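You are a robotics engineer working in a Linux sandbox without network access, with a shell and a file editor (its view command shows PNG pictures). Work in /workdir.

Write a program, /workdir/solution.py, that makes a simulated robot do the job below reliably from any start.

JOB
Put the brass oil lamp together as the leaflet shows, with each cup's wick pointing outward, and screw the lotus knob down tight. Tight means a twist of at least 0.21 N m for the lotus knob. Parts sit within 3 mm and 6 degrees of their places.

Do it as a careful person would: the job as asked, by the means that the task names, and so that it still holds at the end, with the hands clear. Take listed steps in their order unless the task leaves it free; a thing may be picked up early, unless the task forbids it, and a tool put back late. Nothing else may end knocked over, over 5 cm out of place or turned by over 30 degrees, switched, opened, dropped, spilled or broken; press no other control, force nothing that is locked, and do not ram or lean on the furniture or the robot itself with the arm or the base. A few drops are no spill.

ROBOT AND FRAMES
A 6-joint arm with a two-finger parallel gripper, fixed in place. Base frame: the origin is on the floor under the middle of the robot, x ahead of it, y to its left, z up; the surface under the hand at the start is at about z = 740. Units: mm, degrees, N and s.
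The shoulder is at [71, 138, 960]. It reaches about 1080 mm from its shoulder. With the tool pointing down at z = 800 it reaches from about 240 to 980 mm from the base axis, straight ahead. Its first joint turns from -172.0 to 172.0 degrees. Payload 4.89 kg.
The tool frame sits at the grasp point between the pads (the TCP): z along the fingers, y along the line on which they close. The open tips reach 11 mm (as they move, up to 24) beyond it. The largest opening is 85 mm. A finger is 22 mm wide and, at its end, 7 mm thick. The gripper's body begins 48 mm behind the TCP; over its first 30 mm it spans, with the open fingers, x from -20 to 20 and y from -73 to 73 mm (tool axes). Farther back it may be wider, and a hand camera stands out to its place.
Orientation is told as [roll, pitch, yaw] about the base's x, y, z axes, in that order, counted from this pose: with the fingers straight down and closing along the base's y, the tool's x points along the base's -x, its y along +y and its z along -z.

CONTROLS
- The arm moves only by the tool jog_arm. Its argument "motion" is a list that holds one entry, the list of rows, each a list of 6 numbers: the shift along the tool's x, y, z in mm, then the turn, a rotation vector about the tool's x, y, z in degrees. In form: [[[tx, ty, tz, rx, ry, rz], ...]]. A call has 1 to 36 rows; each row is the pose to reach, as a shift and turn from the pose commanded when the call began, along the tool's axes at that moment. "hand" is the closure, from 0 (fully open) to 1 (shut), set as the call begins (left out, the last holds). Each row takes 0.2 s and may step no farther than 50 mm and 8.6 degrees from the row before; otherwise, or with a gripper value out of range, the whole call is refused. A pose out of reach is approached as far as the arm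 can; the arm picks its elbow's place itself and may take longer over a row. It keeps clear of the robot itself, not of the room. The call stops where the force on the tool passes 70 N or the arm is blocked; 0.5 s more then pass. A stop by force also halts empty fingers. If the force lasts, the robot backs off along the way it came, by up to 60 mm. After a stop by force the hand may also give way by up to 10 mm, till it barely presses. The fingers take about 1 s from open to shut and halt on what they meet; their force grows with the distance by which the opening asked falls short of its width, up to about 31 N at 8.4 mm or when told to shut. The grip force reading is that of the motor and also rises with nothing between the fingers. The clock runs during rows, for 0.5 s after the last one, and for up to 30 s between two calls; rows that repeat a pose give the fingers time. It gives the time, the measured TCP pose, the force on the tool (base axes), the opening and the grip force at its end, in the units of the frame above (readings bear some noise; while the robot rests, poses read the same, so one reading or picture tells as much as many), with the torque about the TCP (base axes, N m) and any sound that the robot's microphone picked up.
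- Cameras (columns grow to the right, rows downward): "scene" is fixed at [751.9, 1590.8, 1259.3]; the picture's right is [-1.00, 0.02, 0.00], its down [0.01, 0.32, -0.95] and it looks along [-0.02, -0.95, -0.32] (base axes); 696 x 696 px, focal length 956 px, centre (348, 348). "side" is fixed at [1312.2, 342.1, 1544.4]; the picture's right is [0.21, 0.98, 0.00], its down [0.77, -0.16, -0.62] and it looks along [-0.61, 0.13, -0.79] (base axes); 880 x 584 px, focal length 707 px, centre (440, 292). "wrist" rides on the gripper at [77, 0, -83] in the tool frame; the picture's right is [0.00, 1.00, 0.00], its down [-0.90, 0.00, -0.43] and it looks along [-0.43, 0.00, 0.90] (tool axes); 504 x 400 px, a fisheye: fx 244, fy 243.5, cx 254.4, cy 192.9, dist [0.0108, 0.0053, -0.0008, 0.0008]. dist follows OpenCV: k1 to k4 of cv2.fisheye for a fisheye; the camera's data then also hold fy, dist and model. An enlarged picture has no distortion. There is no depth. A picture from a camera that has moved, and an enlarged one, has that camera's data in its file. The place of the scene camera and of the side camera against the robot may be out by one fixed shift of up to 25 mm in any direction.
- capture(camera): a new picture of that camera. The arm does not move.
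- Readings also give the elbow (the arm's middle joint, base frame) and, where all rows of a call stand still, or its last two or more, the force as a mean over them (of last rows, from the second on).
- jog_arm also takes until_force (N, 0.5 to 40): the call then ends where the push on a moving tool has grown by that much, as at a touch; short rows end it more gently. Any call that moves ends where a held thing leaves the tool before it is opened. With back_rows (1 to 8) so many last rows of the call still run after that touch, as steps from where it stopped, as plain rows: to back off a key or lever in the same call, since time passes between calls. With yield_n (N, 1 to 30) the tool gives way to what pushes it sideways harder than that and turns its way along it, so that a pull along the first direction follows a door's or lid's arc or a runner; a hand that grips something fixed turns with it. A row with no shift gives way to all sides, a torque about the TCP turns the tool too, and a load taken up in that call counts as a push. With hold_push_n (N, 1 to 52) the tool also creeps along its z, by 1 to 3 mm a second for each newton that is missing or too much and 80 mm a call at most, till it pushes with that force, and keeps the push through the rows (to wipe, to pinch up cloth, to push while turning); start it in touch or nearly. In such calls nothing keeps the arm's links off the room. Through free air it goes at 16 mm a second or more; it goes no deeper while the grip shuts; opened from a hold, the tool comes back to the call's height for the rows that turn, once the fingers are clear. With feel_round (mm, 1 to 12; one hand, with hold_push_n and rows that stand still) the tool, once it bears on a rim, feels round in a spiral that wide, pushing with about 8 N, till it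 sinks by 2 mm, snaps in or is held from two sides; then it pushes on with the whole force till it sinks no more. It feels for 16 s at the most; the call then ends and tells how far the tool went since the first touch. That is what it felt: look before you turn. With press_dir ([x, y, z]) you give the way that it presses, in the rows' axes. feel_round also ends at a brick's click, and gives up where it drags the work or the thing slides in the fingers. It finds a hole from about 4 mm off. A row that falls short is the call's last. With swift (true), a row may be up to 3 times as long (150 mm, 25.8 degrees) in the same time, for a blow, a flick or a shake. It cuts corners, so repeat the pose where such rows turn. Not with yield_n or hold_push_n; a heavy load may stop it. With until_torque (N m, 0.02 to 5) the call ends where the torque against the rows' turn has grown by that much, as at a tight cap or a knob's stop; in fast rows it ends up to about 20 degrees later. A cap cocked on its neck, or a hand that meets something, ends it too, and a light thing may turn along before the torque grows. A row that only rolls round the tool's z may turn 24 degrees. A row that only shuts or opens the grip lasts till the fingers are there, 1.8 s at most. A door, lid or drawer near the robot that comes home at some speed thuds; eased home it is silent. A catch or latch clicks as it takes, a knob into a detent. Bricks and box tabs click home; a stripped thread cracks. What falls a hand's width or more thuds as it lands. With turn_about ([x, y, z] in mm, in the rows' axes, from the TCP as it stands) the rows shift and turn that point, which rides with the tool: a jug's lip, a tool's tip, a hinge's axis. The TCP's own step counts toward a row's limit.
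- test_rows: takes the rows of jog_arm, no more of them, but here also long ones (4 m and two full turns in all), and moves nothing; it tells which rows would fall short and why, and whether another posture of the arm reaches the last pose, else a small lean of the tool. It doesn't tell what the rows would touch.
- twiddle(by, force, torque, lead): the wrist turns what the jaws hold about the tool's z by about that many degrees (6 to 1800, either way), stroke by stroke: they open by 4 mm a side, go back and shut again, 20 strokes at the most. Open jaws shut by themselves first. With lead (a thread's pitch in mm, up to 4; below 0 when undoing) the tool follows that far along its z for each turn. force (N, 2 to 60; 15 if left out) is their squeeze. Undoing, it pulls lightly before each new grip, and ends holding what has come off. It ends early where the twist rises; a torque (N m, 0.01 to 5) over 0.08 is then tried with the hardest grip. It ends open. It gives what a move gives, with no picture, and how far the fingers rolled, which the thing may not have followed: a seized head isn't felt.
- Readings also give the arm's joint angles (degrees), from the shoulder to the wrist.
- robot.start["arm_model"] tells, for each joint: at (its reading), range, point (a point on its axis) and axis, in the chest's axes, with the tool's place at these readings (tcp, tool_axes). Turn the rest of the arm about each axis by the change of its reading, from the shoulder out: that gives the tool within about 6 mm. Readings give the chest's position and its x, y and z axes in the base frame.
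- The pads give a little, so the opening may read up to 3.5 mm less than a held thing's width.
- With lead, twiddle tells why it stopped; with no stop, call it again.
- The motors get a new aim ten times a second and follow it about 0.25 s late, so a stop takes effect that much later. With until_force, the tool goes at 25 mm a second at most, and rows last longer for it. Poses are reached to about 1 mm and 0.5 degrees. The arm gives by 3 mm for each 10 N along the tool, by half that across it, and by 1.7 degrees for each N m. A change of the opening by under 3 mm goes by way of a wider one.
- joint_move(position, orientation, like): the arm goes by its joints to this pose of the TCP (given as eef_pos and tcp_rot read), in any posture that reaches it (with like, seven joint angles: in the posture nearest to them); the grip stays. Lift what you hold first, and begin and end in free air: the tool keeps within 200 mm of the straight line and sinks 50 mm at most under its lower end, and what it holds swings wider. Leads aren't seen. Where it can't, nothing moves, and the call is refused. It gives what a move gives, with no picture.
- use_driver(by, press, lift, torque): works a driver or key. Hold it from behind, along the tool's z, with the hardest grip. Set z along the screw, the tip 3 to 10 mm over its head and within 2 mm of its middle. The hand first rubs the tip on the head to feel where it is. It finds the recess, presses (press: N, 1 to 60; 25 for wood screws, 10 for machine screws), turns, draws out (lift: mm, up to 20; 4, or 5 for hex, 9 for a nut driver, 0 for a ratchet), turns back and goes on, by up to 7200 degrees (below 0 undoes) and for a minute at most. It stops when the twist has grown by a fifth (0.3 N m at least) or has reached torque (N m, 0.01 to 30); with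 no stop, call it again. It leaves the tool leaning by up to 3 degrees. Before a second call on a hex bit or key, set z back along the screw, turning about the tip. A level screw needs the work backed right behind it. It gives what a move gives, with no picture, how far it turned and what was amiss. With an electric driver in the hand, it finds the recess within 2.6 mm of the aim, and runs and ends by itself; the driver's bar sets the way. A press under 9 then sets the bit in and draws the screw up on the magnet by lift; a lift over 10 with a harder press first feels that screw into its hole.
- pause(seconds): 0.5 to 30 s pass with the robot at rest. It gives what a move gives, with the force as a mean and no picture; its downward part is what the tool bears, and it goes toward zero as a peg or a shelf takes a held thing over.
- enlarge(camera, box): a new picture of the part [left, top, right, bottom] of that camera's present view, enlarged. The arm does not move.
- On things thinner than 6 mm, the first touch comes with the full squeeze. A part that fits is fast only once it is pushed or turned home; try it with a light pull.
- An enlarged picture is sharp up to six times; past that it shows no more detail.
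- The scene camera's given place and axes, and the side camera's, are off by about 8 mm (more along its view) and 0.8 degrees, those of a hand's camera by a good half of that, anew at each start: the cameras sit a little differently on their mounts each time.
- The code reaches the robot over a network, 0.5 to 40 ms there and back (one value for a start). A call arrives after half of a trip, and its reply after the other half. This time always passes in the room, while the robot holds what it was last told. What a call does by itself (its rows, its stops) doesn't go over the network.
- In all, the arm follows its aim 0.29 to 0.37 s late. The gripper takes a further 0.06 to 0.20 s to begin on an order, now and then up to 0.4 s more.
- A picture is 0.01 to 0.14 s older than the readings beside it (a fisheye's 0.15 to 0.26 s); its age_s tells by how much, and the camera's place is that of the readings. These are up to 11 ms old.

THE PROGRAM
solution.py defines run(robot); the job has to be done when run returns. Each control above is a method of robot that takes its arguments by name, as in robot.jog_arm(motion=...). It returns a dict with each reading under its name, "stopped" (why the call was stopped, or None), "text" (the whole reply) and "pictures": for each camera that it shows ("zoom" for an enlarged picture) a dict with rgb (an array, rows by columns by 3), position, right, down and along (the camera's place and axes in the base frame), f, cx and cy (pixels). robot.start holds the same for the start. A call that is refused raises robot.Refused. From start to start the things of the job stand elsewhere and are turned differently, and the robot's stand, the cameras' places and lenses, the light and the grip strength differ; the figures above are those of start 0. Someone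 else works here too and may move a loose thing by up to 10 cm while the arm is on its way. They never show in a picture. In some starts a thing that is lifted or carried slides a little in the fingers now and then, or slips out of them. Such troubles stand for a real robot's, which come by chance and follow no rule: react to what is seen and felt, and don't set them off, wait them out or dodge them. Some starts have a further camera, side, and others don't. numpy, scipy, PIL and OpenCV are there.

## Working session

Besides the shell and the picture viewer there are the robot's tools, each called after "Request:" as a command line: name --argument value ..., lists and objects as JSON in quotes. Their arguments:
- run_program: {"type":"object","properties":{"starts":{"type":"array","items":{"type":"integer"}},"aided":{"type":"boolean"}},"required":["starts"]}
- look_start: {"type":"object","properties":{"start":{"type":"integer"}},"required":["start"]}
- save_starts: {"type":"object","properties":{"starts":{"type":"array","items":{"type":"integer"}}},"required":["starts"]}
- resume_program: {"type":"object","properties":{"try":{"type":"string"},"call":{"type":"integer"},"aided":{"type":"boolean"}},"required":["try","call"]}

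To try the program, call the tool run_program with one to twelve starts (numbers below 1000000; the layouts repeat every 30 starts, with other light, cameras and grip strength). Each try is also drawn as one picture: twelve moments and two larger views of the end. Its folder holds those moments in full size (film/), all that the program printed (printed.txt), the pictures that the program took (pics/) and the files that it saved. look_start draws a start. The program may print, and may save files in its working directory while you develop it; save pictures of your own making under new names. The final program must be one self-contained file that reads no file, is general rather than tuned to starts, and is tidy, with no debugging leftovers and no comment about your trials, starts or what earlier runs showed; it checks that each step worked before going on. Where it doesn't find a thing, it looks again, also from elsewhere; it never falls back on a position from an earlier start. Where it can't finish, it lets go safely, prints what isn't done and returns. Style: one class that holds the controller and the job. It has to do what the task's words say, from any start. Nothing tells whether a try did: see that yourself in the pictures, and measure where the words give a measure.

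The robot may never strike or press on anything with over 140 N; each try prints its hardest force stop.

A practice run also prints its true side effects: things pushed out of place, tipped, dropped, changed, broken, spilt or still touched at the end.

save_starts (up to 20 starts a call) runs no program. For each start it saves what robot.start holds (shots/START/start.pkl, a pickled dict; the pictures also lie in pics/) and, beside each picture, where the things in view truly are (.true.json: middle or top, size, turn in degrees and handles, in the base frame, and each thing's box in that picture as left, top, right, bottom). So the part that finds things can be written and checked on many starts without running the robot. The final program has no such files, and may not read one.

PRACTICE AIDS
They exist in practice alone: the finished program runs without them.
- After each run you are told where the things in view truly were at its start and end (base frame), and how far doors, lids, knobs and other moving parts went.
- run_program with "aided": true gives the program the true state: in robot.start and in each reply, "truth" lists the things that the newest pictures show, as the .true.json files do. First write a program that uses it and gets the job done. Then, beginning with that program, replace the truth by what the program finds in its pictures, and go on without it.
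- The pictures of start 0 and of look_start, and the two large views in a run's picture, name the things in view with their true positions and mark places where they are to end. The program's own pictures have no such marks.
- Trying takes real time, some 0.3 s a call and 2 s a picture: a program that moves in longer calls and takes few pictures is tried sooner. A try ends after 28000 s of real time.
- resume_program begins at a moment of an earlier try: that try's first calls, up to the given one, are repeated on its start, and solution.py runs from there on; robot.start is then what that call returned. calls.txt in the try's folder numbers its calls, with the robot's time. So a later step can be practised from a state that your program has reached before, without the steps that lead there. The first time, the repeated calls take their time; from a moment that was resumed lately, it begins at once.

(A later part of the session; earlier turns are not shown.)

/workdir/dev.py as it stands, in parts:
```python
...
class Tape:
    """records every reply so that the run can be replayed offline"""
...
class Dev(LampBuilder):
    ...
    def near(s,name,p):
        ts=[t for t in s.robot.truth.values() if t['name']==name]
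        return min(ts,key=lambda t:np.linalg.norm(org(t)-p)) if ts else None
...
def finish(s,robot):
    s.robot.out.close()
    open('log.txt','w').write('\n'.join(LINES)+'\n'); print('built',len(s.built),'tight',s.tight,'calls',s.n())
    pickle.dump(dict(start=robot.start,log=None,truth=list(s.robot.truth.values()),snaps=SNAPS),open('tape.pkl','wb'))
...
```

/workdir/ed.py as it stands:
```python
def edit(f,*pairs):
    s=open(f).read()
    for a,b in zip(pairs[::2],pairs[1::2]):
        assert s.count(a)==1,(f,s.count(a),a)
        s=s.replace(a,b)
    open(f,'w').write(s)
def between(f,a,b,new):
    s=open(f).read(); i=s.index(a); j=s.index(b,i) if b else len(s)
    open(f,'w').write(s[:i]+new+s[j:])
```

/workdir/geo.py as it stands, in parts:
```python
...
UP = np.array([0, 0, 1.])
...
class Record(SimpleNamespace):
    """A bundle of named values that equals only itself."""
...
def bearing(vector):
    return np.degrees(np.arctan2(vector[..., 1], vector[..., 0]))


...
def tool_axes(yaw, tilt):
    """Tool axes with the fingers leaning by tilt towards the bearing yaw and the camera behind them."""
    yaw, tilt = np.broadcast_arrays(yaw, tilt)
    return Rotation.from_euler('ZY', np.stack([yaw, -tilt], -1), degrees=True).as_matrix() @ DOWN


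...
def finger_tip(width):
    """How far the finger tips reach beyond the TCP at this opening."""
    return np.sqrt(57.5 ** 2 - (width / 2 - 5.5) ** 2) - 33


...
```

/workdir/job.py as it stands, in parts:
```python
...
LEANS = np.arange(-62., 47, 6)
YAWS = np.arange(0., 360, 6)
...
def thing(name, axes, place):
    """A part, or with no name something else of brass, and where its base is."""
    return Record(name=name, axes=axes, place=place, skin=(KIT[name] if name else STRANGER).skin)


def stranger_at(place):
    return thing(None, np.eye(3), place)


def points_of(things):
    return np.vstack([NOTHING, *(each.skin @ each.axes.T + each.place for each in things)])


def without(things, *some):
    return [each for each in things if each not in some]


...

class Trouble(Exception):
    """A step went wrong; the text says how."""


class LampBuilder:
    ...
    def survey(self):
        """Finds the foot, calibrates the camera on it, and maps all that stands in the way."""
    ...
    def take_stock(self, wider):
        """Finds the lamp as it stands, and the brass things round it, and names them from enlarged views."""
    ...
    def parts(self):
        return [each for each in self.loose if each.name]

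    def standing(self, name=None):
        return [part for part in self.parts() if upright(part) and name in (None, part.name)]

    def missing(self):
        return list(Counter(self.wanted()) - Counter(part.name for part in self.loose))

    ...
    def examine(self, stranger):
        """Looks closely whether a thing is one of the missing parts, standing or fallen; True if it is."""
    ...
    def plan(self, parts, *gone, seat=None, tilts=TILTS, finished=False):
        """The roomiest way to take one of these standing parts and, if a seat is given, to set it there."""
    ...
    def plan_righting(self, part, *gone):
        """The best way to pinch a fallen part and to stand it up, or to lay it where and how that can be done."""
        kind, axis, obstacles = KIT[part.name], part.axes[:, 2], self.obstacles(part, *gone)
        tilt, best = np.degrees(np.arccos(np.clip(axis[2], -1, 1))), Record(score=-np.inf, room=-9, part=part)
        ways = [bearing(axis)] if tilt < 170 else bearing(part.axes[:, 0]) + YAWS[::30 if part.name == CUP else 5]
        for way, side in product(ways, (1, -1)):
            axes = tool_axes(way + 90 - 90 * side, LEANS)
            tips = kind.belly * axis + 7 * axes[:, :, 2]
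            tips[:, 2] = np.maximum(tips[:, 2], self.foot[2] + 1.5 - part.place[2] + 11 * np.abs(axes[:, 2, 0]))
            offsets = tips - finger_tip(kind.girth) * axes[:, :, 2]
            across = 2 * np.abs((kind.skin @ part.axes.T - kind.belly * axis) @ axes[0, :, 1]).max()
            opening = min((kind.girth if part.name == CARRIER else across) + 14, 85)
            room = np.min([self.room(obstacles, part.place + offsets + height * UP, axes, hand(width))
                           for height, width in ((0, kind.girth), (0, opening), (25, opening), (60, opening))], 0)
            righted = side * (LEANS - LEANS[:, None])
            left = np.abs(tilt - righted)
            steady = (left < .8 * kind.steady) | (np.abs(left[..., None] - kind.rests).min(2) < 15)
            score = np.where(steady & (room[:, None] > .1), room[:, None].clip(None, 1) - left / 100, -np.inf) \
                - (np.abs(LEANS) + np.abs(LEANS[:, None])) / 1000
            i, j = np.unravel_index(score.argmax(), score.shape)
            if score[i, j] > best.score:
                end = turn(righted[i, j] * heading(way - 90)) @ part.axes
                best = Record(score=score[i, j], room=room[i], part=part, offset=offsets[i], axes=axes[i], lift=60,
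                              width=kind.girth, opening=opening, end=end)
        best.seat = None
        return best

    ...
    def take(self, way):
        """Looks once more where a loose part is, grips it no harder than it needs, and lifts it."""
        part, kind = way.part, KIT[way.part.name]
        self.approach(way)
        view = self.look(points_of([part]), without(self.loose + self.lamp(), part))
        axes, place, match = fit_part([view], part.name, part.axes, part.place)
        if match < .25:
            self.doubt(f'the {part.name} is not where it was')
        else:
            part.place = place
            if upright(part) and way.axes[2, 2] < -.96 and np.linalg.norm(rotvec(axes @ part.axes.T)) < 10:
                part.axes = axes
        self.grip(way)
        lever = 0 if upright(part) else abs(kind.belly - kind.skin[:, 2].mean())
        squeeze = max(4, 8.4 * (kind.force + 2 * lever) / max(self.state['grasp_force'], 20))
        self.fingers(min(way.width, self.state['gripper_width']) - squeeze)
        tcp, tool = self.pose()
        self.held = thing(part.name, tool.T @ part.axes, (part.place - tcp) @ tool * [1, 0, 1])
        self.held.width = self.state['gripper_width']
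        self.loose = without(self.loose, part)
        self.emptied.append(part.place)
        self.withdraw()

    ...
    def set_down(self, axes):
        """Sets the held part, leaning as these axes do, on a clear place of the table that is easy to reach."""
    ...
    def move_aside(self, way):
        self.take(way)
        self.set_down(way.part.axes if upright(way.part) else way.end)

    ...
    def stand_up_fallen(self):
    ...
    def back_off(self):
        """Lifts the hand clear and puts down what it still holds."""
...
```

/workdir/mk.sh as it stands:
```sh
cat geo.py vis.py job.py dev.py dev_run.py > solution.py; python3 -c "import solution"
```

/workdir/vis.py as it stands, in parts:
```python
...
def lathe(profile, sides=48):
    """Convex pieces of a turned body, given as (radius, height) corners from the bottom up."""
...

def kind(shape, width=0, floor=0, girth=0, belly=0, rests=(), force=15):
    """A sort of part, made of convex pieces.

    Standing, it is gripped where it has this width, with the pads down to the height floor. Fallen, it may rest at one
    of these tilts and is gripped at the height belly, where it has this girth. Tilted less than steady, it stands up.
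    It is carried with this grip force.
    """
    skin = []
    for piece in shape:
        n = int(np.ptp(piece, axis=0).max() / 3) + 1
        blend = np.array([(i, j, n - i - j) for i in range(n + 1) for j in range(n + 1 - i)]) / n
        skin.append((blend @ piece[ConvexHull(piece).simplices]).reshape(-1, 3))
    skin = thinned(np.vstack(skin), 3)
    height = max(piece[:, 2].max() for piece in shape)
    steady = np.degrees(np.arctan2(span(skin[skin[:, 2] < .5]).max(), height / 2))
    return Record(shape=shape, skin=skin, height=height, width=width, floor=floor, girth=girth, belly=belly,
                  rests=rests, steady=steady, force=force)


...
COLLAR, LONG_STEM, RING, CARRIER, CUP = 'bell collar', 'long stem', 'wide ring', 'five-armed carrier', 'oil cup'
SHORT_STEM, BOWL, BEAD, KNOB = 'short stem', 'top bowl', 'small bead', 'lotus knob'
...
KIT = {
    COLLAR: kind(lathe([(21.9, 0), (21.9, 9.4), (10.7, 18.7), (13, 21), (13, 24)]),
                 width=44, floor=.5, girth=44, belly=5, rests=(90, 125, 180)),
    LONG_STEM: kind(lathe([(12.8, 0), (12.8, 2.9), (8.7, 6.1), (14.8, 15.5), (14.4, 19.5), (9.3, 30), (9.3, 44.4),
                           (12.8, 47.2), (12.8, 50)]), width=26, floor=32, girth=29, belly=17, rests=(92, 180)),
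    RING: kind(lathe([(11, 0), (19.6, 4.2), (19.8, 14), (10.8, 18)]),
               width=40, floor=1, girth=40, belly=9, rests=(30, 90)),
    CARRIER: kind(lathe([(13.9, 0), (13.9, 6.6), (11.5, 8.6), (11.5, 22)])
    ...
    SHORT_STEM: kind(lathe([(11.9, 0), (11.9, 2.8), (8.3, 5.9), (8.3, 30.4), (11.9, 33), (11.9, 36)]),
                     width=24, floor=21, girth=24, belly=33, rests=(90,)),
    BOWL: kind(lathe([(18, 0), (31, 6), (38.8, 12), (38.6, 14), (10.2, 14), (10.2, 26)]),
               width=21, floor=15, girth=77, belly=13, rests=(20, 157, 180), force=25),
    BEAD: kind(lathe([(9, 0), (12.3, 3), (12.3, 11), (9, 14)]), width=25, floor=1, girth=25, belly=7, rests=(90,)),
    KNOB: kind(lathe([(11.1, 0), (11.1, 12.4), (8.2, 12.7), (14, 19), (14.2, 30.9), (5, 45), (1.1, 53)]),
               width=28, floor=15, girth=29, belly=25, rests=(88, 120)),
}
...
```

```bash
cd /workdir; for f in runs/0[23]*/log.txt; do if grep -q FALLEN $f; then echo "== $f"; grep -A7 FALLEN $f | grep -v -E "put miss|enter miss|\] (rod|pegs) " | cut -c1-190; fi; done
```

```text
== runs/024_start1/log.txt
[288 510s] take oil cup [36.0, 710.0, 750.0] room 1.04 tilt -14.0 yaw -115.0 FALLEN 0.38>0.94
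[293 528s] seen [0.1, 0.18, 0.0] 0.65 dyaw -0.8 grip 35.1 [0.8, -0.1, 0.3]
[296 534s] put oil cup [381.0, 690.0, 743.0] 0
[300 560s] TROUBLE [((4, 'the oil cup slipped out of the fingers'), 2)] stopped in row 11: the held thing left the tool; the commanded pose is now the measured one
[302 564s] stock begins foot[0.2,-0.0,0.0]m0.62
[370 681s] tumbled small bead 4 [150.3, 613.9, 739.9] tilt 3.0 m 0.8 ([150.0, 613.0, 747.0], 0)
== runs/033_start42/log.txt
[412 764s] take oil cup [207.0, 580.0, 749.0] room 1.73 tilt -20.0 yaw 66.0 FALLEN 0.41>1.00
[414 770s] seen [-0.09, 0.31, 0.0] 0.78 dyaw -40.8 grip 35.9 [0.0, -1.3, 3.0]
[418 778s] put oil cup [204.0, 575.0, 740.0] 0
[437 826s] tumbled oil cup 4 [202.7, 578.5, 740.0] tilt 1.0 m 0.72 ([200.0, 573.0, 754.0], 0)
[437 826s] take oil cup [203.0, 578.0, 740.0] room 1.0 tilt -0.0 yaw 66.0 
[439 834s] seen [0.19, 0.14, 0.0] 0.64 dyaw 0.0 grip 35.9 [0.5, 0.7, -0.2]
== runs/035_start70/log.txt
[505 979s] take short stem [540.0, 788.0, 752.0] room 0.91 tilt -8.0 yaw -174.0 FALLEN -0.01>0.20
[509 990s] seen [-0.11, -0.23, 0.0] 0.74 dyaw 0.0 grip 21.8 [0.7, 0.0, -0.4] held 21.8 18.2
[514 999s] put short stem [481.0, 581.0, 752.0] 0
[534 1049s] tumbled short stem 4 [511.0, 567.6, 751.2] tilt 90.0 m 0.89 ([494.0, 575.0, 751.0], 90)
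[534 1049s] take short stem [511.0, 568.0, 751.0] room 1.93 tilt -8.0 yaw -203.0 FALLEN 0.00>0.21
[538 1062s] seen [-0.08, -0.15, 0.0] 0.75 dyaw 0.0 grip 21.9 [-0.1, 0.2, -0.1] held 21.9 18.5
[543 1070s] put short stem [481.0, 581.0, 752.0] 0
[563 1124s] tumbled short stem 4 [517.0, 593.9, 751.3] tilt 90.0 m 0.84 ([500.0, 588.0, 751.0], 90)
[563 1124s] take short stem [517.0, 594.0, 751.0] room 1.86 tilt 10.0 yaw 21.0 FALLEN -0.00>0.95
[567 1136s] seen [0.09, 0.07, 0.0] 0.94 dyaw 0.0 grip 22.0 [0.9, -0.2, -0.1]
[572 1146s] TROUBLE [((0, 'the fingers did not close on the bell collar'), 1), ((9, 'the short stem slipped out of the fingers'), 2)] stopped in row 2: the held thing left the tool; the comm
[574 1149s] stock begins foot[-0.1,0.3,0.0]m0.55
[595 1189s] rod
[635 1270s] tumbled short stem 4 [487.3, 583.9, 740.2] tilt 0.0 m 0.89 ([487.0, 584.0, 758.0], 0)
[635 1270s] stock 7 missing []
```

```bash
cd /workdir; python3 - <<'E'
from ed import edit
edit('vis.py',
"def kind(shape, width=0, floor=0, girth=0, belly=0, rests=(), force=15):","def kind(shape, width=0, floor=0, girth=0, belly=0, rests=(), force=15, reversible=False):",
"    It is carried with this grip force.\n","    It is carried with this grip force. A reversible one is the same either way up.\n",
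"rests=rests, steady=steady, force=force)","rests=rests, steady=steady, force=force, reversible=reversible)",
"belly=9, rests=(30, 90)),","belly=9, rests=(30, 90), reversible=True),",
"belly=33, rests=(90,)),","belly=33, rests=(90,), reversible=True),",
"""    BEAD: kind(lathe([(9, 0), (12.3, 3), (12.3, 11), (9, 14)]), width=25, floor=1, girth=25, belly=7, rests=(90,)),
""","""    BEAD: kind(lathe([(9, 0), (12.3, 3), (12.3, 11), (9, 14)]),
               width=25, floor=1, girth=25, belly=7, rests=(90,), reversible=True),
""")
edit('job.py',
"""class Trouble(Exception):""",
'''def holds(part):
    """The ways to pinch a fallen part: the hand's bearing, the height on the part, its width there and its tilt.

    The last value tells whether leaning the hand rights the part; held end to end, it can only be laid elsewhere.
    """
    kind, way = KIT[part.name], bearing(part.axes[:, 2])
    tilt = np.degrees(np.arccos(np.clip(part.axes[2, 2], -1, 1)))
    if tilt > 170:
        return [(bearing(part.axes[:, 0]) + angle, kind.belly, kind.girth, tilt, True)
                for angle in range(0, 360, 30) if part.name != CUP or not 30 < angle % 180 < 150]
    ways = [(way, kind.belly, kind.girth, tilt, True)]
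    if kind.reversible:
        ways.append((way + 180, kind.height - kind.belly, kind.girth, 180 - tilt, True))
    if 50 < tilt < 130:
        ways.append((way + 90, kind.height / 2, kind.height, tilt, False))
    return ways


class Trouble(Exception):''',
"""        tilt, best = np.degrees(np.arccos(np.clip(axis[2], -1, 1))), Record(score=-np.inf, room=-9, part=part)
        ways = [bearing(axis)] if tilt < 170 else bearing(part.axes[:, 0]) + YAWS[::30 if part.name == CUP else 5]
        for way, side in product(ways, (1, -1)):
""","""        best = Record(score=-np.inf, room=-9, part=part)
        for (way, belly, girth, tilt, rights), side in product(holds(part), (1, -1)):
""",
"tips = kind.belly * axis + 7","tips = belly * axis + 7",
"tips - finger_tip(kind.girth) * axes","tips - finger_tip(girth) * axes",
"part.axes.T - kind.belly * axis)","part.axes.T - belly * axis)",
"min((kind.girth if part.name == CARRIER","min((girth if part.name == CARRIER",
"((0, kind.girth), (0, opening)","((0, girth), (0, opening)",
"righted = side * (LEANS","righted = rights * side * (LEANS",
"""                - (np.abs(LEANS) + np.abs(LEANS[:, None])) / 1000
""","""                - (np.abs(LEANS) + np.abs(LEANS[:, None])) / 1000 + .15 * rights
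""",
"width=kind.girth, opening=opening, end=end)","width=girth, opening=opening, end=end)",
"""        self.held = thing(part.name, tool.T @ part.axes, (part.place - tcp) @ tool * [1, 0, 1])
""","""        self.held = thing(part.name, tool.T @ part.axes, (part.place - tcp) @ tool)
        self.held.place[1] = -self.held.axes[1, 2] * kind.height / 2  # the fingers centre it
""")
E
sh mk.sh; export OMP_NUM_THREADS=1 OPENBLAS_NUM_THREADS=1; python3 mc.py 1,10,151,188 | cut -c1-200;  cat v/mc0.txt v/mc1.txt | grep -v ' t0 ' | cut -c1-190 | head -60; cat dev_drop.py
```

```text
1 L13 oil cup t180 r866 foot123 pa29 => ok 28s | oil cup r865 room 0.37 t40; (path 0.6); (path 0.8); aside oil cup 240; ->90; aside oil cup 43; ->0
10 L22 lotus knob t88 r630 foot121  => ok 29s | aside lotus knob 168; ->88; (path 0.8); aside lotus knob 60; ->0
151 L21 oil cup t180 r721 foot84  => ok 26s | oil cup r722 room 0.40 t40; (path 0.1); (path 0.6); aside oil cup 177; ->90; aside oil cup 33; ->0
188 L12 long stem t92 r951 foot224 pa25 => ok 14s | SLIDE [-30.   0.] 0 pinch 0 inland 90; (True 0s); aside long stem 374; ->92; aside long stem 145; ->0
0 L25 oil cup t90 r522 foot288  => ok 7s | aside oil cup 47; ->0
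1 L13 oil cup t180 r866 foot123 pa29 => TROUBLE the arm has no free way 34s | SLIDE [ 0. 60.] 0 pinch 0 inland 129
3 L24 long stem t180 r860 foot159  => ok 14s | aside long stem 114; ->92; aside long stem 35; ->0
6 L13 oil cup t90 r552 foot241  => ok 7s | aside oil cup 73; ->0
7 L28 oil cup t65 r591 foot207 pa32 => ok 7s | aside oil cup 158; ->0
10 L22 lotus knob t88 r630 foot121  => STUCK -9.0 2s | 
15 L28 short stem t90 r709 foot225  => ok 12s | aside short stem 11; ->0
16 L16 oil cup t65 r727 foot111  => ok 10s | oil cup r726 room 0.74 t-50; aside oil cup 181; ->0
18 L27 oil cup t180 r856 foot276  => ok 31s | aside oil cup 227; ->65; aside oil cup 57; ->0
19 L17 oil cup t90 r893 foot142  => ok 16s | aside oil cup 199; ->0
22 L22 oil cup t65 r596 foot211 pa19 => ok 10s | oil cup r607 room 0.70 t-20; aside oil cup 75; ->0
23 L0 short stem t90 r1002 foot349  => ok 15s | SLIDE [ -30. -240.] 30 pinch 0 inland 66; (True 1s); aside short stem 148; ->90; aside short stem 17; ->0
24 L10 oil cup t90 r686 foot121 pa44 => ok 18s | aside oil cup 124; ->0
26 L26 oil cup t65 r771 foot92  => ok 19s | aside oil cup 190; ->0
27 L0 short stem t90 r952 foot343  => ok 7s | short stem r935 room 0.94 t28; aside short stem 103; ->90; aside short stem 196; ->0
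28 L19 small bead t90 r881 foot204  => ok 14s | aside small bead 47; ->0; (path 0.7)
30 L2 five-armed carrier t180 r730 foot247 pa5 => STUCK 2.0 53s | aside five-armed carrier 45; ->180; aside five-armed carrier 1; ->180; aside five-armed carrier 1; ->180; aside five-armed c
32 L26 wide ring t90 r836 foot136  => ok 16s | aside wide ring 412; ->0
33 L26 oil cup t90 r749 foot355 cl3 pa38 => ok 18s | oil cup r737 room 0.14 t-32; aside oil cup 122; ->65; aside oil cup 45; ->0
34 L1 bell collar t180 r972 foot340 pa33 => ok 20s | bell collar r973 room 0.81 t28; aside bell collar 188; ->90; aside bell collar 0; ->0
35 L2 oil cup t90 r891 foot109  => ok 17s | SLIDE [  0. -90.] 15 pinch -80 inland 128; (True 0s); oil cup r903 room 0.56 t4; aside oil cup 208; ->65; aside oil cup 64; ->0
36 L10 wide ring t90 r883 foot132  => ok 11s | wide ring r891 room 0.81 t40; aside wide ring 294; ->0
150 L16 bell collar t125 r811 foot174 pa33 => ok 17s | aside bell collar 167; ->0
151 L21 oil cup t180 r721 foot84  => STUCK -9.0 4s | 
152 L20 wide ring t90 r796 foot98  => ok 18s | aside wide ring 102; ->0
153 L20 lotus knob t88 r742 foot182  => ok 7s | aside lotus knob 61; ->0
156 L29 long stem t180 r918 foot152 pa10 => ok 26s | aside long stem 154; ->92; aside long stem 38; ->92; aside long stem 24; ->0
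160 L1 oil cup t90 r585 foot247  => ok 6s | aside oil cup 74; ->0
162 L16 bell collar t180 r752 foot186 pa10 => ok 24s | aside bell collar 136; ->90; aside bell collar 240; ->0
164 L17 bell collar t125 r700 foot203 pa44 => ok 8s | aside bell collar 25; ->0
165 L17 oil cup t180 r760 foot137  => ok 12s | aside oil cup 92; ->65; aside oil cup 1; ->0
169 L27 oil cup t90 r742 foot124 pa36 => ok 26s | aside oil cup 304; ->0
171 L24 long stem t180 r892 foot92 cl44 pa6 => ok 36s | aside long stem 319; ->92; aside long stem 1; ->0
172 L9 wide ring t30 r888 foot150  => ok 12s | wide ring r889 room 0.93 t-2; aside wide ring 254; ->0
173 L25 bell collar t90 r840 foot102  => ok 26s | bell collar r847 room 0.93 t-2; aside bell collar 332; ->0
174 L9 small bead t90 r636 foot198  => ok 6s | aside small bead 36; ->0
176 L6 small bead t90 r458 foot184  => ok 8s | aside small bead 245; ->0
177 L20 oil cup t90 r944 foot223  => ok 33s | SLIDE [ -30. -120.] 0 pinch 0 inland 80; (True 11s); oil cup r936 room 0.95 t-14; aside oil cup 295; ->65; aside oil cup 27; ->0
179 L29 small bead t90 r708 foot275 cl32 pa32 => ok 9s | aside small bead 103; ->0
180 L6 oil cup t65 r591 foot130  => ok 16s | aside oil cup 60; ->0
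183 L29 lotus knob t88 r586 foot223  => ok 5s | aside lotus knob 118; ->0
184 L9 bell collar t125 r848 foot112  => ok 15s | aside bell collar 291; ->0
186 L0 oil cup t180 r683 foot99 cl25 => ok 17s | aside oil cup 215; ->90; aside oil cup 0; ->0
188 L12 long stem t92 r951 foot224 pa25 => STUCK -9.0 1s | 
190 L8 oil cup t180 r710 foot143  => ok 15s | aside oil cup 141; ->65; aside oil cup 29; ->0
191 L2 lotus knob t120 r699 foot259  => ok 9s | aside lotus knob 23; ->0
193 L19 oil cup t180 r658 foot220  => ok 8s | aside oil cup 55; ->65; aside oil cup 39; ->0
194 L28 small bead t90 r608 foot187  => ok 5s | aside small bead 63; ->0
def run(robot):
    s=Dev(Tape(robot)); out=[]; rng=np.random.default_rng(int(robot.start['eef_pos'][0]*10))
    try:
        for _ in range(3):
            try: s.survey(); s.take_stock(); break
            except Trouble as e: print(e)
        for name in [COLLAR,LONG_STEM,RING,CUP,CUP,SHORT_STEM,BEAD,KNOB,CUP,BOWL,CARRIER]:
          try:
            parts=[p for p in s.loose if p.name==name]
            if not parts: continue
            spot=s.free_spot(name); way=s.plan(parts,spot)
            if way.room<.5: continue
            s.take(way); h=rng.choice([100,170,250]); dr=heading(bearing(spot.place-SHOULDER)+rng.choice([-90,90]))
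            s.travel(*s.holding(spot.place+h*UP-60*dr,way.end))
            before=[t['centre'] for t in s.robot.truth.values() if t['name']==name and t['centre'][2]<790]
            s.go(*s.holding(spot.place+h*UP+60*dr+10*UP,way.end),hand=1-(KIT[name].width+3.5)/85)
            s.held=None; s.robot.pause(seconds=3)
            s.travel(*s.overhead(spot.place,0)); r=s.robot.capture(camera='wrist')
            ts=[t for t in r['truth'] if t['name']==name and t['centre'] not in before and t['centre'][2]>700 and all(span(np.array(t['centre'])-b)>5 for b in before)]
            if not ts: print(name,h,'lost'); continue
            t=ts[0]; c=np.r_[t['centre'][:2],s.foot[2]]
            print(name,h,'tilt',t['tilt'],'off',R(span(c-spot.place),0),'z',t['foot_top_z'][0],end='; ')
            s.loose.append(thing(None,np.eye(3),c)); s.emptied.append(c)
            if t['tilt']>3:
                n=s.n(); vs=s.inspect(c+np.r_[rng.normal(0,5,2),0],s.lamp()); out.append((name,t,n,s.n())); s.snap()
          except Trouble as e:
            print(name,e); s.back_off()
        s.snap(); n=s.n(); s.take_stock()
    except Exception: print(traceback.format_exc()[-700:])
    finally: finish(s,robot); pickle.dump(out,open('drops.pkl','wb'))
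```

```bash
cd /workdir
cat > dev_tip.py <<'E'
_holds=holds; MODE=[0]
def holds(part):
    h=_holds(part); k=KIT[part.name]
    if MODE[0]==1 and not h[-1][-1]: return h[-1:]
    if MODE[0]==2 and len(h)<4: return [(h[0][0]+180,k.belly,k.girth,180-h[0][3],True)]
    return h
def run(robot):
    s=Dev(Tape(robot)); s.robot.out=open('calls.pkl','wb'); rng=np.random.default_rng(int(robot.start['eef_pos'][0]*10))
    def fallen(): return without(s.parts(),*s.standing())
    def state(name):
        p=s.loose[-1]; t=s.near(name,p.place+10*UP)
        return f"{t['tilt']}"+('' if p.name else '?')
    try:
        for _ in range(3):
            try: s.survey(); s.take_stock(0); break
            except Trouble as e: print(e)
        names=[CUP,CUP,CUP,*rng.permutation([COLLAR,LONG_STEM,SHORT_STEM,KNOB])[:3],rng.choice([RING,BEAD,BOWL])]
        for name in map(str,rng.permutation(names)):
          o=[name]
          try:
            way=s.plan(s.standing(name),tilts=(36,))
            if way.room<.5: continue
            s.take(way); yaw=bearing(way.axes[:,1])-90
            s.held.axes=s.held.axes.copy(); axes=tool_axes(yaw,-52)@tool_axes(yaw,36).T@way.part.axes
            s.set_down(axes); s.loose[-1]=stranger_at(points_of(s.loose[-1:]).mean(0)*[1,1,0]+s.foot[2]*UP)
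            t=s.near(name,s.loose[-1].place+10*UP); s.loose[-1].place=np.r_[t['centre'][:2],s.foot[2]]
            s.examine(s.loose[-1]); o.append('laid '+state(name))
            MODE[0]=rng.choice([0,1,2] if name in(CUP,COLLAR,LONG_STEM) else [0,1])
            for i in range(5):
                if not fallen(): break
                way=s.plan_righting(fallen()[0]); m=MODE[0]; MODE[0]=0
                if way.room<0: o.append('no room'); continue
                s.move_aside(way); o.append(f"{'  EI'[m+1]}{np.degrees(np.arccos(np.clip(way.end[2,2],-1,1))):.0f}>"+state(name))
            if s.missing(): raise Trouble('lost')
          except Trouble as e:
            MODE[0]=0; o.append(str(e)); s.troubles[0,str(e)]+=1
            try: s.back_off(); s.take_stock(0); s.stand_up_fallen(); o.append(f'then {len(fallen())} fallen, missing {s.missing()}')
            except Trouble as e: o.append(str(e)); s.back_off(); s.take_stock(0)
            s.troubles.clear()
          print(*o,sep=' | ')
    except Exception: print(traceback.format_exc()[-700:])
    finally: finish(s,robot)
E
cat geo.py vis.py job.py dev.py dev_tip.py > solution.py; python3 -c "import solution"
```

```text
(no output)
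```

Request:
run_program --starts '[3,7,9,15,19]' --aided true

```text
start 3: the program crashed; ended at 0 s after 0 calls; force stops 0; side effects: none; picture: runs/038_start3/film.png
truly, at the start (base frame, mm): lamp foot middle [193.0, 773.0, 855.0], turned -42.0 degrees; bell collar middle [405.0, 814.0, 752.0], turned -52.0 degrees; long stem middle [371.0, 726.0, 765.0], turned 66.0 degrees; wide ring middle [437.0, 727.0, 749.0], turned -4.0 degrees; five-armed carrier middle [368.0, 576.0, 751.0], turned 175.0 degrees; short stem middle [249.0, 643.0, 758.0], turned 118.0 degrees; top bowl middle [179.0, 549.0, 753.0], turned 179.0 degrees; small bead middle [25.0, 619.0, 747.0], turned 129.0 degrees; oil cup middle [49.0, 841.0, 754.0], turned -123.0 degrees; oil cup middle [-1.0, 751.0, 754.0], turned 52.0 degrees; oil cup middle [-39.0, 553.0, 754.0], turned -12.0 degrees; oil cup middle [-84.0, 779.0, 754.0], turned -90.0 degrees; oil cup middle [40.0, 527.0, 754.0], turned -84.0 degrees; lotus knob middle [-56.0, 660.0, 766.0], turned -124.0 degrees; leaflet middle [161.0, 362.0, 873.0], turned 178.0 degrees; star die middle [-170.0, 545.0, 748.0], turned 0.0 degrees
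truly, at the end (base frame, mm): lamp foot middle [193.0, 773.0, 855.0], turned -42.0 degrees; bell collar middle [405.0, 814.0, 752.0], turned -52.0 degrees; long stem middle [371.0, 726.0, 765.0], turned 66.0 degrees; wide ring middle [437.0, 727.0, 749.0], turned -4.0 degrees; five-armed carrier middle [368.0, 576.0, 751.0], turned 175.0 degrees; short stem middle [249.0, 643.0, 758.0], turned 118.0 degrees; top bowl middle [179.0, 549.0, 753.0], turned 179.0 degrees; small bead middle [25.0, 619.0, 747.0], turned 129.0 degrees; oil cup middle [49.0, 841.0, 754.0], turned -123.0 degrees; oil cup middle [-1.0, 751.0, 754.0], turned 52.0 degrees; oil cup middle [-39.0, 553.0, 754.0], turned -12.0 degrees; oil cup middle [-84.0, 779.0, 754.0], turned -90.0 degrees; oil cup middle [40.0, 527.0, 754.0], turned -84.0 degrees; lotus knob middle [-56.0, 660.0, 766.0], turned -124.0 degrees; leaflet middle [161.0, 362.0, 873.0], turned 178.0 degrees; star die middle [-170.0, 545.0, 748.0], turned 0.0 degrees
Traceback (most recent call last):
  File "solution.py", line 1641, in run
    s=Dev(Tape(robot)); s.robot.out=open('calls.pkl','wb'); rng=np.random.default_rng(int(robot.start['eef_pos'][0]*10))
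                                                                ~~~~~~~~~~~~~~~~~~~~~^^^^^^^^^^^^^^^^^^^^^^^^^^^^^^^^^^^
  File "numpy/random/_generator.pyx", line 5082, in numpy.random._generator.default_rng
  File "numpy/random/_pcg64.pyx", line 123, in numpy.random._pcg64.PCG64.__init__
  File "numpy/random/bit_generator.pyx", line 535, in numpy.random.bit_generator.BitGenerator.__init__
  File "numpy/random/bit_generator.pyx", line 315, in numpy.random.bit_generator.SeedSequence.__init__
  File "numpy/random/bit_generator.pyx", line 389, in numpy.random.bit_generator.SeedSequence.get_assembled_entropy
  File "numpy/random/bit_generator.pyx", line 140, in numpy.random.bit_generator._coerce_to_uint32_array
  File "numpy/random/bit_generator.pyx", line 70, in numpy.random.bit_generator._int_to_uint32_array
ValueError: expected non-negative integer

start 7: the program ran to its end; ended at 2101 s after 856 calls; force stops 0; side effects: none; picture: runs/038_start7/film.png
truly, at the start (base frame, mm): lamp foot middle [299.0, 748.0, 855.0], turned -179.0 degrees; bell collar middle [164.0, 844.0, 752.0], turned 178.0 degrees; long stem middle [402.0, 832.0, 765.0], turned -83.0 degrees; wide ring middle [472.0, 755.0, 749.0], turned 68.0 degrees; five-armed carrier middle [474.0, 644.0, 751.0], turned 3.0 degrees; short stem middle [531.0, 843.0, 758.0], turned 167.0 degrees; top bowl middle [276.0, 571.0, 753.0], turned -18.0 degrees; small bead middle [395.0, 530.0, 747.0], turned -5.0 degrees; oil cup middle [214.0, 928.0, 754.0], turned -134.0 degrees; oil cup middle [49.0, 831.0, 754.0], turned 80.0 degrees; oil cup middle [336.0, 885.0, 754.0], turned 69.0 degrees; oil cup middle [-12.0, 871.0, 754.0], turned -97.0 degrees; oil cup middle [124.0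, 624.0, 754.0], turned 106.0 degrees; lotus knob middle [64.0, 590.0, 766.0], turned 39.0 degrees; leaflet middle [350.0, 394.0, 873.0], turned 180.0 degrees
truly, at the end (base frame, mm): lamp foot middle [299.0, 748.0, 855.0], turned -179.0 degrees; bell collar middle [76.0, 569.0, 752.0], turned 30.0 degrees; long stem middle [37.0, 615.0, 765.0], turned 4.0 degrees; wide ring middle [472.0, 755.0, 749.0], turned 68.0 degrees; five-armed carrier middle [474.0, 644.0, 751.0], turned 3.0 degrees; short stem middle [531.0, 843.0, 758.0], turned 167.0 degrees; top bowl middle [276.0, 571.0, 753.0], turned -18.0 degrees; small bead middle [396.0, 590.0, 747.0], turned 120.0 degrees; oil cup middle [214.0, 928.0, 754.0], turned -134.0 degrees; oil cup middle [49.0, 831.0, 754.0], turned 80.0 degrees; oil cup middle [336.0, 885.0, 754.0], turned 69.0 degrees; oil cup middle [-12.0, 871.0, 754.0], turned -97.0 degrees; oil cup middle [90.0, 707.0, 754.0], turned -33.0 degrees; lotus knob middle [163.0, 606.0, 766.0], turned 105.0 degrees; press barrel middle [-80.0, 765.0, 768.0], turned 0.0 degrees; wooden piston middle [-80.0, 680.0, 776.0], turned 0.0 degrees
oil cup | laid 66 | I151>178 |  70>65 |  0>0
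oil cup | laid 67 |  2>0
lotus knob | laid 94 | E94>94 |  2>0
small bead | laid 180
bell collar | laid 119 | I178>179 |  77>180 |  78>180 |  79>119 |  76>180
long stem | laid 95 | E77>95 |  1>0 |  78>0 |  77>0 |  35>0
oil cup | laid 66 | I150>178 |  74>56 |  1>0
built 0 tight False calls 856

start 9: the program ran to its end; ended at 1198 s after 472 calls; force stops 0; side effects: none; picture: runs/038_start9/film.png
truly, at the start (base frame, mm): lamp foot middle [300.0, 705.0, 855.0], turned -180.0 degrees; bell collar middle [259.0, 850.0, 752.0], turned -91.0 degrees; long stem middle [487.0, 736.0, 765.0], turned -5.0 degrees; wide ring middle [420.0, 783.0, 749.0], turned -83.0 degrees; five-armed carrier middle [481.0, 563.0, 751.0], turned 171.0 degrees; short stem middle [470.0, 841.0, 758.0], turned -155.0 degrees; top bowl middle [328.0, 528.0, 753.0], turned -46.0 degrees; small bead middle [186.0, 647.0, 747.0], turned -43.0 degrees; oil cup middle [25.0, 638.0, 754.0], turned 111.0 degrees; oil cup middle [36.0, 772.0, 754.0], turned -120.0 degrees; oil cup middle [47.0, 493.0, 754.0], turned 46.0 degrees; oil cup middle [193.0, 805.0, 754.0], turned 88.0 degrees; oil cup middle [204.0, 530.0, 754.0], turned -45.0 degrees; lotus knob middle [121.0, 760.0, 766.0], turned -36.0 degrees; star die middle [-70.0, 545.0, 748.0], turned 0.0 degrees; leaflet middle [334.0, 341.0, 873.0], turned 175.0 degrees
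truly, at the end (base frame, mm): 
lotus knob | laid 94 |  2>0
oil cup | laid 65 | E66>66 |  1>0
oil cup | laid 65 |  0>0
bell collar | laid 119 | no room |  16>0
wide ring | laid 90 | E91>90 |  180>180
e "solution.py", line 1671, in run
    except Trouble as e: o.append(str(e)); s.back_off(); s.take_stock(0)
                                                         ~~~~~~~~~~~~^^^
  File "solution.py", line 1588, in take_stock
    s.snap(); log('stock begins'); s.tr(super().take_stock,wider); s.snap(); T=list(s.robot.truth.values()); o=[]
                                   ~~~~^^^^^^^^^^^^^^^^^^^^^^^^^^
  File "solution.py", line 1583, in tr
    try: f(*a)
         ~^^^^
  File "solution.py", line 991, in take_stock
    self.travel(*pose)
    ~~~~~~~~~~~^^^^^^^
  File "solution.py", line 733, in travel
    raise Trouble('the arm has no free way')
<run_path>.Trouble: the arm has no free way

built 0 tight False calls 472

start 15: the program ran to its end; ended at 2041 s after 877 calls; force stops 0; side effects: none; picture: runs/038_start15/film.png
truly, at the start (base frame, mm): lamp foot middle [686.0, -271.0, 855.0], turned -177.0 degrees; bell collar middle [755.0, -403.0, 752.0], turned 116.0 degrees; long stem middle [798.0, -178.0, 765.0], turned 59.0 degrees; wide ring middle [848.0, -385.0, 749.0], turned -78.0 degrees; five-armed carrier middle [598.0, -477.0, 751.0], turned -62.0 degrees; short stem middle [515.0, -340.0, 758.0], turned 92.0 degrees; top bowl middle [527.0, -238.0, 753.0], turned -107.0 degrees; small bead middle [490.0, -105.0, 747.0], turned 96.0 degrees; oil cup middle [647.0, 1.0, 754.0], turned -115.0 degrees; oil cup middle [824.0, 30.0, 754.0], turned 99.0 degrees; oil cup middle [773.0, -67.0, 754.0], turned 146.0 degrees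; oil cup middle [819.0, -254.0, 754.0], turned 111.0 degrees; oil cup middle [511.0, -47.0, 754.0], turned -37.0 degrees; lotus knob middle [632.0, -107.0, 766.0], turned 9.0 degrees; leaflet middle [356.0, 310.0, 873.0], turned 90.0 degrees; star die middle [545.0, 120.0, 748.0], turned -90.0 degrees
truly, at the end (base frame, mm): lamp foot middle [678.0, -335.0, 855.0], turned -178.0 degrees; bell collar middle [748.0, 52.0, 752.0], turned -100.0 degrees; long stem middle [772.0, -154.0, 765.0], turned -146.0 degrees; wide ring middle [848.0, -385.0, 749.0], turned -78.0 degrees; five-armed carrier middle [598.0, -477.0, 751.0], turned -62.0 degrees; short stem middle [715.0, -113.0, 758.0], turned 64.0 degrees; top bowl middle [560.0, -221.0, 753.0], turned 132.0 degrees; small bead middle [490.0, -105.0, 747.0], turned 96.0 degrees; oil cup middle [647.0, 1.0, 754.0], turned -115.0 degrees; oil cup middle [639.0, -186.0, 754.0], turned -132.0 degrees; oil cup middle [753.0, -22.0, 754.0], turned 107.0 degrees; oil cup middle [819.0, -254.0, 754.0], turned 111.0 degrees; oil cup middle [511.0, -47.0, 754.0], turned -37.0 degrees; lotus knob middle [632.0, -107.0, 766.0], turned 9.0 degrees; press barrel middle [715.0, 130.0, 768.0], turned -90.0 degrees; wooden piston middle [630.0, 130.0, 776.0], turned -90.0 degrees
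the lamp foot is no longer where it was
long stem | laid 95 |  1>0
bell collar | laid 119 | E119>119? | lost | then 0 fallen, missing []
short stem | laid 90 |  180>0
top bowl | the top bowl slipped out of the fingers | then 0 fallen, missing []
oil cup | laid 66 | I168>178 |  71>65 |  17>0
oil cup | laid 66 |  0>0
oil cup | laid 69 | I153>178 |  70>66 | the oil cup slipped out of the fingers | then 0 fallen, missing []
built 0 tight False calls 877

start 19: the program ran to its end; ended at 2554 s after 1144 calls; force stops 0; side effects: none; picture: runs/038_start19/film.png
truly, at the start (base frame, mm): lamp foot middle [653.0, 378.0, 855.0], turned 175.0 degrees; bell collar middle [810.0, 284.0, 752.0], turned 120.0 degrees; long stem middle [863.0, 246.0, 765.0], turned 51.0 degrees; wide ring middle [776.0, 436.0, 749.0], turned 132.0 degrees; five-armed carrier middle [716.0, 151.0, 751.0], turned -40.0 degrees; short stem middle [608.0, 225.0, 758.0], turned -150.0 degrees; top bowl middle [368.0, 439.0, 753.0], turned 21.0 degrees; small bead middle [723.0, 523.0, 747.0], turned -93.0 degrees; oil cup middle [559.0, 691.0, 754.0], turned 10.0 degrees; oil cup middle [626.0, 614.0, 754.0], turned 89.0 degrees; oil cup middle [888.0, 341.0, 754.0], turned 171.0 degrees; oil cup middle [499.0, 473.0, 754.0], turned 81.0 degrees; oil cup middle [502.0, 318.0, 754.0], turned 54.0 degrees; lotus knob middle [496.0, 661.0, 766.0], turned 25.0 degrees; leaflet middle [455.0, 100.0, 873.0], turned 130.0 degrees
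truly, at the end (base frame, mm): 
oil cup | laid 69 | E69>69 |  3>0
lotus knob | laid 94 |  2>0
long stem | laid 104? | lost | then 0 fallen, missing ['long stem']
oil cup | laid 66 | I127>178 |  72>56? | lost | then 0 fallen, missing ['long stem']
wide ring | laid 90 |  1>0 | lost | then 0 fallen, missing ['long stem']
short stem | laid 90 | E90>90 |  0>179 | lost | then 0 fallen, missing []
WRONG long stem [852.7, 228.8, 739.8] 0.0 long stem [883.0, 194.0, 752.0] 48.0 104
oil cup | laid 0? | lost | then 0 fallen, missing []
built 0 tight False calls 1144
```

```bash
cd /workdir
echo == 9; tail -22 runs/038_start9/log.txt | cut -c1-220; echo == 15; grep -E "tumbled|TROUBLE|stock" runs/038_start15/log.txt | cut -c1-200 | head -24
```

```text
== 9
[403 975s] tumbled wide ring 4 [468.1, 662.6, 758.8] tilt 91.0 m 0.74 ([460.0, 666.0, 758.0], 90)
[403 975s] take wide ring [468.0, 663.0, 759.0] room 2.0 tilt -2.0 yaw -115.0 FALLEN -0.02>-0.02
[405 981s] seen [-0.25, -0.01, 0.0] 0.3 dyaw 0.0 grip 17.9 [0.3, 0.8, 0.5] held 17.9 21.4
[410 990s] put wide ring [450.0, 670.0, 760.0] 0
[412 1001s] put miss [0.7, -0.8, -0.7] [0.5, -0.6, -1.5] 
[413 1003s] put miss [-0.6, 0.6, 1.2] [-0.1, 0.0, -1.6] 
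[427 1040s] tumbled wide ring 4 [463.0, 657.9, 758.6] tilt 90.0 m 0.75 ([456.0, 664.0, 758.0], 90)
[427 1040s] take wide ring [463.0, 658.0, 759.0] room 1.16 tilt -44.0 yaw -43.0 FALLEN -0.01>-1.00
[429 1046s] seen [-0.51, 0.4, 0.0] 0.36 dyaw 0.0 grip 36.7 [-0.8, -0.6, 0.4] held 36.7 17.5
[434 1055s] put wide ring [426.0, 673.0, 761.0] 0
[437 1069s] put miss [0.5, 0.4, -0.8] [0.6, 0.5, -1.0] 
[438 1071s] put miss [-0.1, 0.4, 1.1] [0.1, -0.3, 0.2] 
[454 1117s] tumbled wide ring 4 [424.9, 672.7, 739.8] tilt 1.0 m 0.85 ([426.0, 673.0, 753.0], 180)
[454 1117s] take short stem [470.0, 842.0, 740.0] room 1.0 tilt 36.0 yaw 66.0 
[458 1127s] seen [-0.27, -0.05, 0.0] 0.95 dyaw 0.0 grip 23.4 [-0.4, 0.0, 0.3] held 23.4 18.6
[463 1135s] put short stem [420.0, 783.0, 754.0] 0
[467 1148s] put miss [1.0, 0.1, 10.3] [0.0, -0.1, 2.2] STOP
[468 1149s] put miss [0.4, -0.6, 19.1] [0.9, 1.4, 2.3] STOP
[470 1152s] TROUBLE [((0, 'the arm has no free way'), 1)] None
[471 1174s] stock begins
[471 1174s] TROUBLE [((0, 'the arm has no free way'), 1)] None
[472 1198s] stock begins
== 15
[119 187s] stock begins foot[0.1,0.1,0.0]m0.81
[177 261s] stock 16 missing []
[202 340s] tumbled long stem 4 [732.3, -190.3, 756.0] tilt 95.0 m 0.74 ([745.0, -169.0, 754.0], 95)
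[227 407s] tumbled long stem 4 [772.1, -153.8, 740.0] tilt 0.0 m 0.84 ([772.0, -154.0, 765.0], 0)
[257 486s] tumbled bell collar 4 [681.5, -192.7, 762.3] tilt 119.0 m 0.73 ([681.0, -182.0, 756.0], 119)
[284 562s] tumbled bell collar 4 [685.9, -167.7, 760.7] tilt 101.0 m 0.31 ([680.0, -158.0, 756.0], 119)
[284 562s] TROUBLE [((0, 'lost'), 1)] None
[285 566s] stock begins foot[0.2,0.0,0.0]m0.80
[357 690s] tumbled bell collar 4 [683.8, -168.0, 762.2] tilt 119.0 m 0.73 ([680.0, -158.0, 756.0], 119)
[357 690s] stock 16 missing []
[382 764s] tumbled bell collar 4 [748.3, 52.2, 739.9] tilt 0.0 m 0.71 ([748.0, 52.0, 752.0], 0)
[408 854s] tumbled short stem 4 [517.6, -378.1, 751.1] tilt 90.0 m 0.78 ([518.0, -360.0, 751.0], 90)
[434 918s] tumbled short stem 4 [715.4, -113.2, 740.0] tilt 0.0 m 0.93 ([715.0, -113.0, 758.0], 0)
[443 944s] TROUBLE [((0, 'the top bowl slipped out of the fingers'), 1)] stopped in row 15: the held thing left the tool; the commanded pose is now the measured one
[445 947s] stock begins foot[-0.1,-0.1,0.0]m0.81
[507 1048s] tumbled top bowl 4 [560.6, -220.8, 739.8] tilt 0.0 m 0.94 ([560.0, -221.0, 753.0], 0)
[507 1048s] stock 16 missing []
[530 1106s] tumbled oil cup 4 [730.5, -47.5, 749.4] tilt 66.0 m 0.69 ([739.0, -42.0, 760.0], 66)
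[561 1220s] tumbled oil cup 4 [516.0, -343.3, 766.6] tilt 179.0 m 0.66 ([513.0, -349.0, 753.0], 178)
[593 1322s] tumbled oil cup 4 [514.3, -340.5, 749.3] tilt 65.0 m 0.73 ([517.0, -330.0, 760.0], 65)
[621 1387s] tumbled oil cup 4 [517.5, -368.8, 740.1] tilt 1.0 m 0.71 ([519.0, -375.0, 754.0], 0)
[651 1485s] tumbled oil cup 4 [511.9, -337.2, 749.2] tilt 66.0 m 0.72 ([509.0, -347.0, 760.0], 66)
[679 1549s] tumbled oil cup 4 [755.2, -28.6, 739.9] tilt 1.0 m 0.73 ([753.0, -22.0, 754.0], 0)
[709 1622s] tumbled oil cup 4 [671.3, -167.5, 750.2] tilt 69.0 m 0.73 ([666.0, -153.0, 751.0], 69)
```

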